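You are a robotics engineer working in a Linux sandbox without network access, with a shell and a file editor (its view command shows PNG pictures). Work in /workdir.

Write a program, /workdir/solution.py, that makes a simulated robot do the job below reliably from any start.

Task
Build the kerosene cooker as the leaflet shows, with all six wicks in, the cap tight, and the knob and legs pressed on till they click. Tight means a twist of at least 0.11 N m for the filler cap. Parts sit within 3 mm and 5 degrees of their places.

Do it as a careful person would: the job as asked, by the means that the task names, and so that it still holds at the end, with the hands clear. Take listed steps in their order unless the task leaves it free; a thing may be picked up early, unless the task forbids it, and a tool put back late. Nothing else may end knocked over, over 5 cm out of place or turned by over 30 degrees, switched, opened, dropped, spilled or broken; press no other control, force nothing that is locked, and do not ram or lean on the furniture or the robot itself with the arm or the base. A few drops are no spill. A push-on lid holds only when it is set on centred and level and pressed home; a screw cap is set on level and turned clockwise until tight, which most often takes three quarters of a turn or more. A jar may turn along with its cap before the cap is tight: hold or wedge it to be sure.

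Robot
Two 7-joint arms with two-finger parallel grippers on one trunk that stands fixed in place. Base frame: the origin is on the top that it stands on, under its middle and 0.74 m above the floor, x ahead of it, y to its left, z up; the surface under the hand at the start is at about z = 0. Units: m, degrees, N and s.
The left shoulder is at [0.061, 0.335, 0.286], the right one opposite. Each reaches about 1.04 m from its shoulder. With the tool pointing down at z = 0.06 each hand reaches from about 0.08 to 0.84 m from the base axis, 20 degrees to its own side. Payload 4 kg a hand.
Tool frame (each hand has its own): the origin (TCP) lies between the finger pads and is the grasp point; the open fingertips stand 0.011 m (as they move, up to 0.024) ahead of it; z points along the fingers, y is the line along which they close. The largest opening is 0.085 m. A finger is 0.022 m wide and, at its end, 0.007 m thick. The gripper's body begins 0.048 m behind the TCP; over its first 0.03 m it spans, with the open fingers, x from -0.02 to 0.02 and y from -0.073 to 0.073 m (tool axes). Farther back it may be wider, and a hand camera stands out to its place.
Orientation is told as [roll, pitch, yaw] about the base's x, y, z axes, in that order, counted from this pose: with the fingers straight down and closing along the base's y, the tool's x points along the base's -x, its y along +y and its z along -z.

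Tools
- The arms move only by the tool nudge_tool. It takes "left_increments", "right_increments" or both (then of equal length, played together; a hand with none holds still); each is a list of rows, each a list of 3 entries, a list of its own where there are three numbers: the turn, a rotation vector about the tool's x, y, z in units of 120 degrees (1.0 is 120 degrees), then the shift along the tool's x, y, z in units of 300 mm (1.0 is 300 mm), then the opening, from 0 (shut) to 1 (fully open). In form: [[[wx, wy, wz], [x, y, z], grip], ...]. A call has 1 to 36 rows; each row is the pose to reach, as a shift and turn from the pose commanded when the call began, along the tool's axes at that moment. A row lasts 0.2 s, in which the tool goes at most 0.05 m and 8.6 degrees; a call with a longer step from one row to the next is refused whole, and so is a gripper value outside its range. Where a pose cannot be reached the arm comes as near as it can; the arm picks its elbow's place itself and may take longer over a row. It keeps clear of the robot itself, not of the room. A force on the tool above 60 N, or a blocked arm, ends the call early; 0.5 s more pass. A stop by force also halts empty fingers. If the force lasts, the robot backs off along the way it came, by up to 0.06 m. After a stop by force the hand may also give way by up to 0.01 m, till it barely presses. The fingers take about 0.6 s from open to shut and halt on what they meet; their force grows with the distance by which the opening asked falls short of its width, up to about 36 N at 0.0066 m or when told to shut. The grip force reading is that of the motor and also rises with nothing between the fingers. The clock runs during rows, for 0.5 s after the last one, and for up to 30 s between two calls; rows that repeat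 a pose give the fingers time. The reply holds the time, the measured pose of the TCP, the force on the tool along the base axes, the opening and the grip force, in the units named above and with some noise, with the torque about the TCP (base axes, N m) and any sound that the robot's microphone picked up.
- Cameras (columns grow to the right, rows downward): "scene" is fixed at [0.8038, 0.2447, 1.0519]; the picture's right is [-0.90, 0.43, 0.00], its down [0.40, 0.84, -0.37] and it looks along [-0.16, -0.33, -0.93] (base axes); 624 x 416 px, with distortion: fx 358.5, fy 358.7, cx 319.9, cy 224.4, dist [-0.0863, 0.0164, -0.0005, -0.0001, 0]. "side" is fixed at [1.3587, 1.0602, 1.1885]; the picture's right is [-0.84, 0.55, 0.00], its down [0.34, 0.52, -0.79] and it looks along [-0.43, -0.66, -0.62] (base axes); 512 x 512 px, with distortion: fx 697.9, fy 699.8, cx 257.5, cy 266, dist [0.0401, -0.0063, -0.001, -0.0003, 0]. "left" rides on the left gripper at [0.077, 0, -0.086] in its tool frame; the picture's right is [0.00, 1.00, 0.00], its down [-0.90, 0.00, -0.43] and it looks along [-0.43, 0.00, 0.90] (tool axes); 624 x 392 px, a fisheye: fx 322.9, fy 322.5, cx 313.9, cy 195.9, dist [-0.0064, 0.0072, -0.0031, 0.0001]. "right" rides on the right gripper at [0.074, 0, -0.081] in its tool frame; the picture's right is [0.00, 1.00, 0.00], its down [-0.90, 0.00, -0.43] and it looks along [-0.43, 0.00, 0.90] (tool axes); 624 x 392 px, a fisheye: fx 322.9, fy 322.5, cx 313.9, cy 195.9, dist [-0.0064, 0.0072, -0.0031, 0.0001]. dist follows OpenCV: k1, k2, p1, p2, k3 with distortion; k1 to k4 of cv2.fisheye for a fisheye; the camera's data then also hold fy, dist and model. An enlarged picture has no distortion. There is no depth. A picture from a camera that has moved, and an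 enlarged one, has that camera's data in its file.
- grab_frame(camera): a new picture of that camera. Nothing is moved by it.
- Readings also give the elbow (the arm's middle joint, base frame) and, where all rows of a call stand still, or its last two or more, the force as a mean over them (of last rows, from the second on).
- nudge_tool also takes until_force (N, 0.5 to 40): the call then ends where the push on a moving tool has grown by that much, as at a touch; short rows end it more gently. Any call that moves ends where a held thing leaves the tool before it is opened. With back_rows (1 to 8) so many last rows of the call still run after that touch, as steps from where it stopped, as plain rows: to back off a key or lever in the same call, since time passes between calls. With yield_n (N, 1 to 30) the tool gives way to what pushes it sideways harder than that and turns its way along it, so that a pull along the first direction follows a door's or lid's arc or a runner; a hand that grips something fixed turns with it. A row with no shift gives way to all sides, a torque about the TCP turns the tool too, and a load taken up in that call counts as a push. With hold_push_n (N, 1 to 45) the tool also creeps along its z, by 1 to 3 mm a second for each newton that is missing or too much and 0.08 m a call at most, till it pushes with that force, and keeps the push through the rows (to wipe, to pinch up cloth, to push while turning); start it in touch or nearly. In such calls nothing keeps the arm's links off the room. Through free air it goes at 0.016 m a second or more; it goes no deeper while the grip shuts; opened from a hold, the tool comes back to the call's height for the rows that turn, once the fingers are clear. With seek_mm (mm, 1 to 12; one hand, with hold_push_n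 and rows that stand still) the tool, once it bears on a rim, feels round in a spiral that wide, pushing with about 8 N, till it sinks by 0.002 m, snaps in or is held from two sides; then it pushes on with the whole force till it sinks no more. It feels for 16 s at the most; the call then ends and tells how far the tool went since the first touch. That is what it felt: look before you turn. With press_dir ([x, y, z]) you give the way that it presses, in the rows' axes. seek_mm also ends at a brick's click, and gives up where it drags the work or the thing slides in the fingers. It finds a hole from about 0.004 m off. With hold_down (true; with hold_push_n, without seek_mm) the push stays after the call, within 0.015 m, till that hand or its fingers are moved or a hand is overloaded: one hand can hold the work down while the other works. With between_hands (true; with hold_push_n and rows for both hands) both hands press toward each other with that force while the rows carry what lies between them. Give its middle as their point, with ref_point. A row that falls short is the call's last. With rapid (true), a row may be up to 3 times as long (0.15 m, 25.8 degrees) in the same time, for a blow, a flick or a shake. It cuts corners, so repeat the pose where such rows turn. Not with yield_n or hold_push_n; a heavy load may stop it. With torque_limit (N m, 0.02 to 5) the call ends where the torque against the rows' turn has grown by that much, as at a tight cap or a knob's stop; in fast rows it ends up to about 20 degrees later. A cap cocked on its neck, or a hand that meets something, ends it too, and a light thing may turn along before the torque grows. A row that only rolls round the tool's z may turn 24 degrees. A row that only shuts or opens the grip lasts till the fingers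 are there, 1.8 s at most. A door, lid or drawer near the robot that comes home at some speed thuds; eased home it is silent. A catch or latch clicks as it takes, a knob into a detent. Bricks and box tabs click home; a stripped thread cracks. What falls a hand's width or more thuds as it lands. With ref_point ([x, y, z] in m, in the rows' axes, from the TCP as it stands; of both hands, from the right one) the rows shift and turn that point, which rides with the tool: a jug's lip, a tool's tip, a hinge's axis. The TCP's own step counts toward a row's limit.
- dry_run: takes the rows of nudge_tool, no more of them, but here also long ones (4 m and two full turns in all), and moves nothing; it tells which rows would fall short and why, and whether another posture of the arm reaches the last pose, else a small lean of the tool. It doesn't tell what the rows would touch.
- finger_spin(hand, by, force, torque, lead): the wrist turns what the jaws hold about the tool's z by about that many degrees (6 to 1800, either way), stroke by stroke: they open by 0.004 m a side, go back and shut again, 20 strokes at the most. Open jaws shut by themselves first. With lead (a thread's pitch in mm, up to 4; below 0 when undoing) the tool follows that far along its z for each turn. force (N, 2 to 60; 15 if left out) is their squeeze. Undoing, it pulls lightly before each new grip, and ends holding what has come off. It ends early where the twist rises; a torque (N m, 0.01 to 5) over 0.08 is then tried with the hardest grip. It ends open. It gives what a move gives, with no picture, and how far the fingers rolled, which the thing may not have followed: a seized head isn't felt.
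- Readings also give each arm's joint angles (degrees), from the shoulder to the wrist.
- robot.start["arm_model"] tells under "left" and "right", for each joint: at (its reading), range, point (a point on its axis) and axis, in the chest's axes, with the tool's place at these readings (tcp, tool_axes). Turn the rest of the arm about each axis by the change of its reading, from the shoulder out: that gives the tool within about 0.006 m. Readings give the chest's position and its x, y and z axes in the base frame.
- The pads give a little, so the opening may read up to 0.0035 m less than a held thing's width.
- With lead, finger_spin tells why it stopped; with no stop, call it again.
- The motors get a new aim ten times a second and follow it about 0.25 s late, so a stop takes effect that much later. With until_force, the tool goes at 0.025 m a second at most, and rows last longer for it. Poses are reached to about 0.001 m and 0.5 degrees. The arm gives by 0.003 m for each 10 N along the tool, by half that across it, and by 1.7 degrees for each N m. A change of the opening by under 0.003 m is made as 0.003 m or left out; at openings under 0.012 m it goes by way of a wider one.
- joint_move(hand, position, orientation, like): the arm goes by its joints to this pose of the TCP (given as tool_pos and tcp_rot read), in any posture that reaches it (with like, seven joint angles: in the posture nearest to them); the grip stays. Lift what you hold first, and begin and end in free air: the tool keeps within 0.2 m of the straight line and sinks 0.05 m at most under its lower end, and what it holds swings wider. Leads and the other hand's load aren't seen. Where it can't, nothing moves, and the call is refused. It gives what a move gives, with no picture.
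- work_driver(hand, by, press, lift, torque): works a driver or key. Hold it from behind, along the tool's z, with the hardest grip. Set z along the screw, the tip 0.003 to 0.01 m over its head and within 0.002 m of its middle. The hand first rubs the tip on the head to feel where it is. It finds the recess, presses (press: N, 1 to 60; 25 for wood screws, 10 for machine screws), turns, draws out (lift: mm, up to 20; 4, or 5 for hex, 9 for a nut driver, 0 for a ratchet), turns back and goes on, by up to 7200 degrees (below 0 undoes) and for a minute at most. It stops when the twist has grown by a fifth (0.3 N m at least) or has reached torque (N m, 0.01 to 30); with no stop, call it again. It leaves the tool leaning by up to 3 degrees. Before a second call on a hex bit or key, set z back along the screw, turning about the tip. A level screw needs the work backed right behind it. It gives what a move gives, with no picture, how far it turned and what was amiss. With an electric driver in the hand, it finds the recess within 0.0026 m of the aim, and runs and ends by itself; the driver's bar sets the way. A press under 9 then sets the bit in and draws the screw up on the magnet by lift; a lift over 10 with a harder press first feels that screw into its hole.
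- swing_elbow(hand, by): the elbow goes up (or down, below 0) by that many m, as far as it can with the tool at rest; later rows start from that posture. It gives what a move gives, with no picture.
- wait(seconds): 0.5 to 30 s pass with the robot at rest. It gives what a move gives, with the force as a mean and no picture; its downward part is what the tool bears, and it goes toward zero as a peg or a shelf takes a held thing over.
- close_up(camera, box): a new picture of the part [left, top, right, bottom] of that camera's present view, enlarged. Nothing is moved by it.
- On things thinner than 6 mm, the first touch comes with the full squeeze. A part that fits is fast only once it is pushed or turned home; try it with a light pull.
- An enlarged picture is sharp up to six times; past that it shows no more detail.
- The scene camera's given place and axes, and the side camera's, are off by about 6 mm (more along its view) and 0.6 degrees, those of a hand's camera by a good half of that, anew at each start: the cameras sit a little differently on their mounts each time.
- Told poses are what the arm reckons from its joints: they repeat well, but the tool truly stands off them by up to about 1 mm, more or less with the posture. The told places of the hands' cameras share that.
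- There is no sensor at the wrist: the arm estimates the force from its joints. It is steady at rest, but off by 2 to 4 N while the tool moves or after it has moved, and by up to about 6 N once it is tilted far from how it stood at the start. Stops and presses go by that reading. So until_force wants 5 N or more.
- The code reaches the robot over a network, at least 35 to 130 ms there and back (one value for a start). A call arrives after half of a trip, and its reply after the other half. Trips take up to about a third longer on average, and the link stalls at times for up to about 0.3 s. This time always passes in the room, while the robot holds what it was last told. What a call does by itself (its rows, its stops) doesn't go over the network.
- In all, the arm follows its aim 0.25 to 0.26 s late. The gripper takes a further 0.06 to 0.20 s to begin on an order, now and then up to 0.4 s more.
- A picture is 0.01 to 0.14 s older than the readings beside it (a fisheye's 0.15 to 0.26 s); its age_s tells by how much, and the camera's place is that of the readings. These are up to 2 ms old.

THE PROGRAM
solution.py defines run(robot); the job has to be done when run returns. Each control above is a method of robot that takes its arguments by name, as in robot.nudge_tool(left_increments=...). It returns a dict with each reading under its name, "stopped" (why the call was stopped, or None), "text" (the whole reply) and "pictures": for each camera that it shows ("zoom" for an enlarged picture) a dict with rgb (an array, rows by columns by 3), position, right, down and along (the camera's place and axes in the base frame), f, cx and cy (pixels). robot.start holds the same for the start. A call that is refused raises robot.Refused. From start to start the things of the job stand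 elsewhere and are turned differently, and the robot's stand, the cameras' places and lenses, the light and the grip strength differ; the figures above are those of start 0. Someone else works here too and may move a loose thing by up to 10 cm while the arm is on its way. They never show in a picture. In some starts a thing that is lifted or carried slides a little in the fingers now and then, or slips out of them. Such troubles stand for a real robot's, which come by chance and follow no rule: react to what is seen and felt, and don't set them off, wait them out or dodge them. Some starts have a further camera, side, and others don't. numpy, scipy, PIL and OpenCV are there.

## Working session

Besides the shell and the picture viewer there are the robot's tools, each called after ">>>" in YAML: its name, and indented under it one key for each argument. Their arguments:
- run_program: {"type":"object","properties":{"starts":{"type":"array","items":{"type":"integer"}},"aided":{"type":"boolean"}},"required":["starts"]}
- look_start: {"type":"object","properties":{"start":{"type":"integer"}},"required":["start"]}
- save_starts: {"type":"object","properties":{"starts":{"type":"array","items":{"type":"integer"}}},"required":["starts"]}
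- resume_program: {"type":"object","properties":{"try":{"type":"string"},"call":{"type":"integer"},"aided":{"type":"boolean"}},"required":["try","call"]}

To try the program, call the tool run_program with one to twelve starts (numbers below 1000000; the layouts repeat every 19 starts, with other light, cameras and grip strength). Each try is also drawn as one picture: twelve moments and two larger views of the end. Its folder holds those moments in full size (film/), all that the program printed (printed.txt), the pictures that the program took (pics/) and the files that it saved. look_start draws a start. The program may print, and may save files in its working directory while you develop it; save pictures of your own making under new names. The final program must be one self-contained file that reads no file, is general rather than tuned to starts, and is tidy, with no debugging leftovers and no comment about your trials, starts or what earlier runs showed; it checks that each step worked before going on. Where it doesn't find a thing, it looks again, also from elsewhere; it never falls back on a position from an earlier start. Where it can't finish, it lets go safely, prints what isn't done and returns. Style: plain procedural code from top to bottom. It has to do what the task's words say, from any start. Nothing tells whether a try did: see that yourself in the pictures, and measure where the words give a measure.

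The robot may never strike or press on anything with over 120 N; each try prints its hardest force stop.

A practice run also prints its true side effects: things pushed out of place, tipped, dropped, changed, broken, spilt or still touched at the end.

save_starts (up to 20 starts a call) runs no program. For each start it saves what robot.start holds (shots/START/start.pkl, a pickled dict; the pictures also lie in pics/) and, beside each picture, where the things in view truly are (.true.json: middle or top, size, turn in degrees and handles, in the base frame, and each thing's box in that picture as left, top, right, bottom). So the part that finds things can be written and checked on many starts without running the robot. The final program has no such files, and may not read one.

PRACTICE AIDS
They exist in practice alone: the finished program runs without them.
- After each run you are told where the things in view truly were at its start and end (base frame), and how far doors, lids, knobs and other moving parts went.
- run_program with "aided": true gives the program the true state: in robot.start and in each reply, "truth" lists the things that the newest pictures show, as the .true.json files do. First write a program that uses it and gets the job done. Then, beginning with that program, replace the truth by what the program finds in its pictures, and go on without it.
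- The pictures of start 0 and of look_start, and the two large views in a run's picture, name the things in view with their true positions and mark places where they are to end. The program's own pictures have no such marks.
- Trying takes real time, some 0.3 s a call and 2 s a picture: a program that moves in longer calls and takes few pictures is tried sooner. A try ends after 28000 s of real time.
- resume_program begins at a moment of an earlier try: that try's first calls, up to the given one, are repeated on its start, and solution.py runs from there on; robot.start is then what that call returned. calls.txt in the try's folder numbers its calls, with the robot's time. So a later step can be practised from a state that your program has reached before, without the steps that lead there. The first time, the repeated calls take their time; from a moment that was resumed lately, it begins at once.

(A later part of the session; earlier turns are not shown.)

View /tmp/a.png

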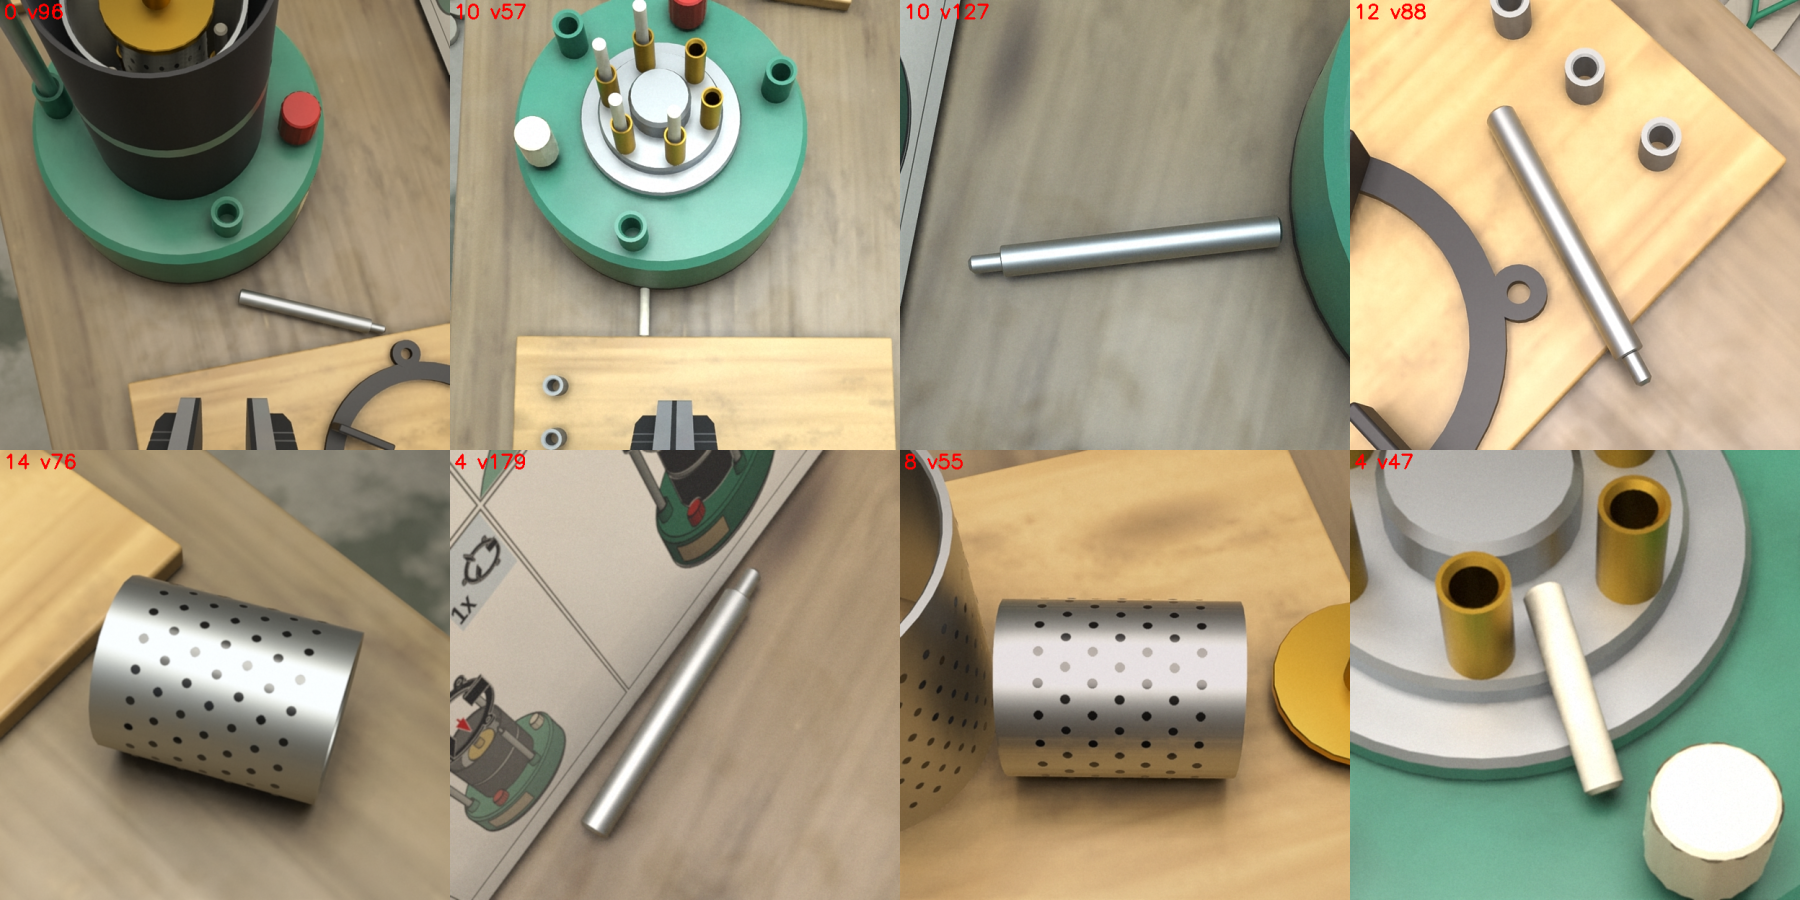

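```bash
cd /workdir; wc -l dev/src/*.py
```

```text
  103 dev/src/10_head.py
  193 dev/src/20_shapes.py
  201 dev/src/30_vision.py
  304 dev/src/40_arms.py
  141 dev/src/50_survey.py
  277 dev/src/60_find.py
  116 dev/src/70_grips.py
  491 dev/src/80_work.py
 1826 total
```

```bash
cd /workdir/dev; cat src/10_head.py src/20_shapes.py
```

```text
"""Builds the kerosene cooker in the leaflet's order: knob and cap, six wicks, small sleeve, wide
sleeve, flame spreader, heat shield, three legs, pan ring.

Every thing has a small outline model. It is found by matching that outline to the edges in the
cameras' pictures, measured again just before it is gripped, once more in the fingers, and a last
time in its place. Poses are 4 x 4 matrices in the base frame; a thing's own frame lies in the
middle of its foot, with z along its axis.
"""
from types import SimpleNamespace

import cv2
import numpy as np
from scipy.optimize import least_squares
from scipy.spatial.transform import Rotation

MM = 0.001
HANDS = ("left", "right")
UP = np.array([0.0, 0.0, 1.0])
BOARD_TOP = 9 * MM

S = SimpleNamespace()


class Trouble(Exception):
    """A step that cannot be carried out as things stand."""


    """Something turned out otherwise than planned; the step is planned anew."""


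# ---------------------------------------------------------------- poses

def unit(v):
    return v / (np.linalg.norm(v, axis=-1, keepdims=True) + 1e-12)


def pose(position=(0, 0, 0), turn=None):
    T = np.eye(4)
    T[:3, 3] = position
    if turn is not None:
        T[:3, :3] = turn
    return T


def turn_by(rotvec):
    return pose(turn=Rotation.from_rotvec(rotvec).as_matrix())


def turn_z(degrees):
    c, s = np.cos(np.radians(degrees)), np.sin(np.radians(degrees))
    return np.array([[c, -s, 0, 0], [s, c, 0, 0], [0, 0, 1, 0], [0, 0, 0, 1.0]])


def turn_y(degrees):
    c, s = np.cos(np.radians(degrees)), np.sin(np.radians(degrees))
    return np.array([[c, 0, s, 0], [0, 1, 0, 0], [-s, 0, c, 0], [0, 0, 0, 1.0]])


def inverse(T):
    return pose(-T[:3, :3].T @ T[:3, 3], T[:3, :3].T)


def apply(T, points):
    return np.asarray(points) @ T[:3, :3].T + T[:3, 3]


def shifted(T, by):
    return pose(T[:3, 3] + by, T[:3, :3])


def rotvec_of(T):
    return Rotation.from_matrix(T[:3, :3]).as_rotvec()


def angle_between(a, b):
    return np.degrees(np.arccos(np.clip(unit(a) @ unit(b), -1, 1)))


def turn_between(A, B):
    return np.degrees(np.arccos(np.clip((np.sum(A[:3, :3] * B[:3, :3]) - 1) / 2, -1, 1)))


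def tilt_of(T):
    return angle_between(T[:3, 2], UP)


def heading(v):
    return np.degrees(np.arctan2(v[1], v[0]))


def polar(radius, degrees):
    return radius * np.cos(np.radians(degrees)), radius * np.sin(np.radians(degrees))


def grid(centre, reach, step):
    """Points on the table, row by row, in a square around (x, y)."""
    steps = np.arange(-round(reach / step), round(reach / step) + 1) * step
    return np.stack(np.meshgrid(centre[0] + steps, centre[1] + steps, 0), axis=-1).reshape(-1, 3)


DOWN = turn_y(180)


# ---------------------------------------------------------------- the things' shapes, in mm

def shape(radius, height, circles=(), walls=(), solids=(), lines=(), colour=None, face=(), grain=0.15):
    """circles: (r, z, x, y) edges; walls: (r, z0, z1, x, y) cylinders whose sides show;
    solids: (r_in, r_out, z0, z1, x, y) tubes that hide and obstruct; lines: straight edges;
    face: points that should show the named colour; grain: how far ribs make the edges stray."""
    def table(rows, width):
        return np.array([list(row) + [0] * (width - len(row)) for row in rows], float).reshape(-1, width) * MM
    return SimpleNamespace(radius=radius * MM, height=height * MM, circles=table(circles, 4),
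                           walls=table(walls, 5), solids=table(solids, 6), lines=table(lines, 6),
                           colour=colour, face=table(face, 3), grain=grain * MM)


def around(radius, z, count):
    return [(*polar(radius, 360 * k / count), z) for k in range(count)]


def polygon(corners):
    return [(*a, *b) for a, b in zip(corners, corners[1:] + corners[:1])]


def tube_shape(outer, inner, height, colour=None, face=()):
    return shape(outer, height, [(outer, height), (inner + 0.5, height), (outer, 0), (inner + 0.5, 0)],
                 [(outer, 0, height)], [(inner, outer, 0, height)], colour=colour, face=face)


TUBES = [polar(34, 30 + 60 * k) for k in range(6)]
SOCKETS = [polar(85, 60 + 120 * k) for k in range(3)]
NECK = polar(85, 0)
SPINDLE = polar(85, 120)
FINS = (0, 120, 240)
TANK_LEVELS = ((103, 55), (56, 61.5), (42.7, 67.5), (20.7, 79.5))

SHAPES = {
    "tank": shape(
        105, 87,
        [(100, 55), (105, 50), (54.6, 61), (41, 67), (18.5, 79), (9.1, 65, *NECK), (6.3, 65, *NECK),
         (2.8, 73.2, *SPINDLE)]
        + [(r, z, *at) for at in TUBES for r, z in ((6.8, 87), (4.6, 85.6))]
        + [(r, 71.1, *at) for at in SOCKETS for r in (10.5, 8)],
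        [(4, 56, 71.5, *SPINDLE), (9.1, 56, 65, *NECK)],
        [(0, 105, 0, 50), (0, 100, 50, 55), (0, 56, 55, 60), (0, 42.7, 60, 66), (0, 20.7, 66, 77.5),
         (0, 9.1, 55, 65, *NECK), (0, 4, 55, 72, *SPINDLE)]
        + [(5.7, 6.8, 66, 87, *at) for at in TUBES] + [(6.5, 10.5, 55, 71, *at) for at in SOCKETS],
        colour="green", face=around(68, 55, 12)),
    "board": shape(205, 9, lines=polygon([(150, 140, 9), (-150, 140, 9), (-150, -140, 9), (150, -140, 9)]),
                   colour="bright", face=[(x, y, 9) for x in (-135, 0, 135) for y in (-125, 0, 125)]),
    "leaflet": shape(270, 253, lines=polygon([(0, 215, 0), (0, -215, 0), (-160, -215, 253), (-160, 215, 253)]),
                     colour="white", face=[(-160 * k, y, 253 * k) for k in (0.04, 0.35, 0.65, 0.9)
                                           for y in (-205, -100, 0, 100, 205)]),
    "cap": shape(13.1, 17, [(12, 17.1), (13, 16.1), (13.1, 0), (9.6, 0)], [(13.1, 0, 16)],
                 [(9.6, 13.1, 0, 16), (0, 13.1, 14, 16)], colour="red", face=around(6, 12, 3) + around(6, 5, 3),
                 grain=0.28),
    "knob": shape(11.5, 18, [(10.5, 18.1), (11.5, 17), (11.6, 0), (5.1, 0)], [(11.5, 0, 17)],
                  [(0, 11.4, 0, 17)], colour="white", face=around(4, 11, 5), grain=0.28),
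    "wick": shape(4, 40, [(2.93, 40), (3.92, 38.9), (3.92, 0.8)], [(3.92, 1, 39)], [(0, 3.9, 0.8, 39)],
                  colour="white", face=[(0, 0, z) for z in (20, 27, 33, 37, 39)]),
    "small sleeve": tube_shape(24.45, 21.5, 65),
    "wide sleeve": tube_shape(46.55, 43.6, 75),
    "spreader": shape(29, 26, [(6, 26.1), (7.45, 24.6), (28.5, 10.1), (28.9, 7.3), (20.5, 0)], [(7.45, 11, 24.5)],
                      [(0, 29, 7, 9.7), (0, 20.5, 0, 7), (0, 7.4, 10, 24.5)]),
    "shield": tube_shape(60.2, 57.4, 100, colour="dark", face=around(59, 80, 8)),
    "leg": shape(6, 121, [(1.9, 121), (5.75, 108), (5.9, 0.6)], [(6, 1, 108), (3.3, 109, 118.5)],
                 [(0, 6, 0.8, 108), (0, 3.3, 108, 119)]),
    "leg gleam": shape(6, 121, [(1.7, 120.5), (2.8, 0.5)], [(3.1, 2, 106), (1.9, 109, 120)], [(0, 1, 1, 120)],
                       colour="white", face=[(0, 0, z) for z in range(2, 121, 9)], grain=0.9),
    "ring": shape(
        96, 27, [(77.9, 4), (64, 4), (63.9, 0)] + [(r, 4, *at) for at in SOCKETS for r in (11, 4.4)],
        solids=[(64.1, 77.5, 0, 4.6)] + [(4.8, 10.8, 0, 4.6, *at) for at in SOCKETS]
        + [(0, 3, 4, 27, *polar(r, fin)) for fin in FINS for r in range(39, 76, 5)],
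        lines=[(*apply(turn_z(fin), (37, y, 26.8)), *apply(turn_z(fin), (76, y, 26.8)))
               for fin in FINS for y in (-2.7, 2.7)],
        colour="dark", face=around(70, 4, 12)),
    "ring band": shape(78, 27, [(77.9, 4), (64, 4), (63.9, 0)], solids=[(64.1, 77.5, 0, 4.6)],
                       colour="dark", face=around(70, 4, 12)),
    "cap bore": shape(9.6, 17, [(9.6, 0)]),
    "knob bore": shape(5.1, 18, [(5.1, 0)], grain=0.28),
    "wick holder": shape(7.5, 16, [(7.5, 16), (5.2, 16), (7.5, 0)], [(7.5, 0, 16)], [(5.2, 7.5, 0, 16)]),
    "leg holder": shape(10, 25, [(10, 25), (7.4, 25), (10, 0)], [(10, 0, 25)], [(7.4, 10, 0, 25)]),
}
ROWS = {"wick": 40 * (np.arange(6) - 2.5), "leg": 70 * (np.arange(3) - 1.0)}
SHAPES["wick row"] = shape(
    45, 40, [(r, z, 0, y) for y in ROWS["wick"] for r, z in ((3.8, 40), (7.5, 16))],
    [(r, z0, z1, 0, y) for y in ROWS["wick"] for r, z0, z1 in ((4, 16, 40), (7.5, 0, 16))],
    [(0, 7.5, 0, 16, 0, y) for y in ROWS["wick"]])
SHAPES["leg row"] = shape(
    45, 40, [(r, z, 0, y) for y in ROWS["leg"] for r, z in ((6, 108), (10, 25))],
    [(r, z0, z1, 0, y) for y in ROWS["leg"] for r, z0, z1 in ((6, 25, 108), (10, 0, 25))],
    [(0, 10, 0, 25, 0, y) for y in ROWS["leg"]])


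def look_of(kind, T):
    """The shape to go by in pictures. A polished leg that lies mirrors the floor, and shows only its gleam."""
    return "leg gleam" if kind == "leg" and abs(T[2, 2]) < 0.4 else kind


def middle_of(kind, T):
    return apply(T, (0, 0, SHAPES[kind].height / 2))


def end_for_end(kind, T):
    return T @ pose(UP * SHAPES[kind].height) @ turn_y(180)


def size_of(kind):
    return np.hypot(SHAPES[kind].radius, SHAPES[kind].height / 2)


def finger_tip(width):
    """How far the fingertips stand ahead of the tool's origin at this opening."""
    return np.sqrt(0.05715 ** 2 - (width / 2 - 0.0049) ** 2) - 0.0328


def with_mirror_images(boxes):
    return np.array(boxes + [(x0, -y1, z0, x1, -y0, z1) for x0, y0, z0, x1, y1, z1 in boxes])


def hand_boxes(width):
    """The gripper as boxes (low corner, high corner) in the tool frame."""
    half, tip = width / 2 / MM, finger_tip(width) / MM
    finger = [(-11, half, tip - 38, 11, half + 7.5, tip),
              (-8, half + 7, tip - 40, 8, half + 13.5, tip - 6),
              (-16, half - 1, tip - 56, 16, half + 32, tip - 38)]
    body = [(-23, -min(half + 49, 77), tip - 72, 23, min(half + 49, 77), tip - 54),
            (-23, -77, -100, 23, 77, tip - 72),
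            (-56, -17, -123, -28, 17, -82),
            (30, -17, -125, 100, 17, -77),
            (-41, -41, -200, 41, 41, -97),
            (30, -51, -166, 80, 51, -137),
            (-49, -49, -355, 49, 49, -200)]
    return np.vstack([with_mirror_images(finger), body]).reshape(-1, 2, 3) * MM


def finger_screen(width):
    """The boxes, in the tool frame, that hide things from the hand's own camera."""
    half, tip = width / 2 / MM, finger_tip(width) / MM
    finger = [(-11.3, half, tip - 38, 11.3, half + 7.5, tip), (-8, half + 7, tip - 40, 8, half + 13.5, tip - 6),
              (-15, half + 1, tip - 50, 15, half + 17, tip - 38), (-8, half + 15, -70, 8, half + 32, tip - 44),
              (-20, min(half, 25), -70, 20, half + 17, tip - 50), (-8, half + 30, -70, 8, half + 49, tip - 54),
              (-20, 0, -100, 20, 70, -54)]
    return with_mirror_images(finger).reshape(-1, 2, 3) * MM


def outline(kind, T, eye, spacing, fewest=8):
    """Points and tangents, in the thing's own frame, of the edges that it shows to an eye."""
    form = SHAPES[kind]
    eye = apply(inverse(T), eye)
    points, tangents = [], []
    for r, z, x, y in form.circles:
        count = int(np.clip(2 * np.pi * r / spacing, fewest, 72))
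        a = (np.arange(count) + 0.5) * 2 * np.pi / count
        points.append(np.c_[x + r * np.cos(a), y + r * np.sin(a), np.full(count, z)])
        tangents.append(np.c_[-np.sin(a), np.cos(a), np.zeros(count)])
    lines = list(form.lines)
    for r, z0, z1, x, y in form.walls:
        away = np.hypot(eye[0] - x, eye[1] - y)
        if away > 1.5 * r:
            for side in (-1, 1):
                dx, dy = polar(r, heading(eye[:2] - (x, y)) + side * np.degrees(np.arccos(r / away)))
                lines.append(np.array([x + dx, y + dy, z0, x + dx, y + dy, z1]))
    for line in lines:
        run = line[3:] - line[:3]
        count = int(min(np.linalg.norm(np.cross(run, unit(eye - line[:3]))) / spacing, 36))
        points.append(line[:3] + run * ((np.arange(count) + 0.5) / max(count, 1))[:, None])
        tangents.append(np.tile(unit(run), (count, 1)))
    points, tangents = np.vstack(points), np.vstack(tangents)
    free = ~behind_solids(points, eye, form.solids, 0.35 * MM)
    return points[free], tangents[free]


def behind_solids(points, eye, solids, shrink):
    """Which points are hidden from the eye by upright tubes (all in one frame)."""
    inner, outer, z0, z1, x, y = solids.T[:, :, None]
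    ray = eye - points
    rise = np.where(np.abs(ray[:, 2]) < 1e-9, 1e-9, ray[:, 2])
    a, b = (z0 + shrink - points[:, 2]) / rise, (z1 - shrink - points[:, 2]) / rise
    enter, leave = np.maximum(np.minimum(a, b), 0), np.minimum(np.maximum(a, b), 1)
    dx, dy = points[:, 0] - x, points[:, 1] - y
    nearest = -(dx * ray[:, 0] + dy * ray[:, 1]) / (ray[:, 0] ** 2 + ray[:, 1] ** 2 + 1e-12)
    radii = [np.hypot(dx + t * ray[:, 0], dy + t * ray[:, 1])
             for t in (np.clip(nearest, enter, leave), enter, leave)]
    hollow = (inner > 0) & (np.maximum(radii[1], radii[2]) < inner + shrink)
    return ((enter < leave) & (radii[0] < outer - shrink) & ~hollow).any(axis=0)


def behind_boxes(points, eye, boxes):
    ray = eye - points
    ray = np.where(np.abs(ray) < 1e-9, 1e-9, ray)
    a, b = (boxes[:, None, 0] - points) / ray, (boxes[:, None, 1] - points) / ray
    enter, leave = np.minimum(a, b).max(axis=2), np.maximum(a, b).min(axis=2)
    return (np.maximum(enter, 0) < np.minimum(leave, 1)).any(axis=0)
```

```bash
cd /workdir/dev; cat src/70_grips.py
```

```text
# ---------------------------------------------------------------- choosing a grip

def pinch(place, lean, thickness, reach=0.0, release=7.0):
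    """A grip whose fingertips stand reach mm beyond a place on a thing, leaning about the closing line."""
    tool = place @ turn_y(lean) @ DOWN @ pose(UP * (reach * MM - finger_tip(thickness * MM)))
    return SimpleNamespace(tool=tool, lean=lean, thickness=thickness * MM, release=(thickness + release) * MM,
                           from_top=True)


def round_grips(radius, low, steep_low=None):
    """Grips across a round thing that keep the fingers above the height low. The steep ones also
    keep them off the table when the thing lies on its side."""
    grips = []
    for lean in (0, 15, -15, 28, -28) + ((50, 56, 61, 90) + ((-33, -40) if radius > 10 else ()) if steep_low else ()):
        cos, sin = polar(1, abs(lean))
        steep = abs(lean) > 30
        reach = min((radius - 1.5 - 11 * cos) / sin, 6) if steep else min(radius / 3, 4)
        height = (steep_low if steep else low) + reach * cos + 11 * sin
        grips.append(pinch(pose(UP * height * MM), lean, 2 * radius, reach))
    return grips


def both_ends(grips, height):
    turned = [SimpleNamespace(**vars(grip)) for grip in grips]
    for grip in turned:
        grip.tool, grip.from_top = pose(UP * height * MM) @ turn_y(180) @ grip.tool, False
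    return grips + turned


def wall_grips(radius, low, thickness, turns, release):
    return [pinch(pose(np.array([radius, 0, low + 11 * np.sin(np.radians(abs(lean)))]) * MM) @ turn_z(turn),
                  lean, thickness, release=release) for turn in turns for lean in (0, 12, -12, 22, -22, 33, -33)]


GRIPS = {"cap": both_ends(round_grips(13.1, 2.6, 2.2), 17), "knob": both_ends(round_grips(11.4, 2.6, 2.2), 18),
         "wick": round_grips(4, 25, 23), "leg": round_grips(6, 80, 56), "small sleeve": round_grips(24.3, 44, 25),
         "spreader": round_grips(7.5, 12.5) + [pinch(pose(UP * (13.3 + polar(11, abs(lean))[1]) * MM), lean, 15, 2.5)
                                               for lean in (40, -40, 52, -52)],
         "wide sleeve": wall_grips(44.3, 52, 4, (90, -90), 4.5),
         "shield": wall_grips(58.2, 84, 3.7, (90, -90), 7), "ring": wall_grips(47, 7, 6, (0, 180), 7)}
HOVER = 0.055


def spins_of(kind):
    return [turn_z(a) for a in range(0, 360, 120 if kind == "ring" else 15)]


def keep_spin(kind, old, new):
    """The pose new, spun about its own axis to lie as close as it can to old."""
    if kind == "ring":
        return min((new @ spin for spin in spins_of(kind)), key=lambda T: turn_between(T, old))
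    M = new[:3, :3].T @ old[:3, :3]
    return new @ turn_z(heading([M[0, 0] + M[1, 1], M[1, 0] - M[0, 1]]))


def level_sideways(kind, T):
    """The same pose of a round thing, spun about its axis till its y axis is level."""
    if kind == "ring":
        return T
    return pose(T[:3, 3]) @ turn_z(heading(T[:3, 2])) @ turn_y(tilt_of(T))


def usable(hand, tools, width, cloud, above, watch=None):
    """Those tool poses that the hand can come down to from above, as (cost, pose, joints).
    From up there its camera should see the point watch."""
    options = []
    near = cloud[np.linalg.norm(cloud[:, :2] - tools[0][:2, 3], axis=1) < 0.45]
    for T in tools:
        joints = posture(hand, T) if abs(T[2, 1]) < 0.2 and T[2, 2] < -0.45 else None
        high = None if joints is None else posture(hand, shifted(T, UP * above))
        if high is None:
            continue
        gap, floor = hand_clearance(T, width, near)
        if gap < 1.2 * MM or floor < 0.8 * MM or arm_clearance(hand, joints, cloud) < 0.015:
            continue
        if lift_needed(T, hand_boxes(width), near[near[:, 2] > T[2, 3] - 0.01], 0.7 * MM) > 0:
            continue
        cost = max(strain(joints), strain(high)) + 2.5 * max(0, 1 - gap / 0.008) ** 2 + 4 * abs(T[2, 1])
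        cost += 2 * sum(np.linalg.norm((T - U)[:3, 3]) < 0.008 and turn_between(T, U) < 20 for U in S.shunned)
        if watch is not None:
            eye = apply(T, S.mount[hand][:3, 3]) + UP * above
            cost += 3 * np.mean([np.any([behind_solids(apply(inverse(U), watch + grid((0, 0), 0.008, 0.008)),
                                                       apply(inverse(U), eye), SHAPES[kind].solids, 0)
                                         for kind, U in S.things.values() if kind in ("shield", "wide sleeve", "tank")],
                                        axis=0)])
        options.append((cost, T, joints))
    return options


def plan_move(name, T, goals, grips, above, watch=None):
    """The easiest way to take a thing from the pose T to one of the goals, or None."""
    kind, cloud, best = S.things[name][0], obstacles([name]), None
    ends = [T, end_for_end(kind, T)] if kind == "wick" else [T]
    starts = [level_sideways(kind, end) @ spin for end in ends for spin in spins_of(kind)]
    for hand in sorted(HANDS, key=lambda hand: np.linalg.norm(S.shoulder[hand] - T[:3, 3])):
        now = joints_of(hand)
        for grip in sorted(grips, key=lambda grip: abs(grip.lean)):
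            base = min(abs(grip.lean), 33) / 18
            if best and base + 0.5 > best.cost:
                break
            for room in (0.013, 0.007):
                width = min(grip.thickness + room, OPEN)
                picks = usable(hand, [start @ grip.tool for start in starts], width, cloud, HOVER)
                if picks:
                    break
            places = picks and usable(hand, [goal @ grip.tool for goal in goals], grip.release, cloud, above, watch)
            for pick_cost, pick, first in picks:
                for place_cost, place, last in places:
                    cost = (base + pick_cost + place_cost + 100 * (0.013 - room)
                            + (np.abs(first - now).max() + np.abs(last - first).max()) / 200)
                    if not best or cost < best.cost:
                        best = SimpleNamespace(cost=cost, hand=hand, grip=grip, width=width, pick=pick, place=place,
                                               start=pick @ inverse(grip.tool), goal=place @ inverse(grip.tool))
    return best
```

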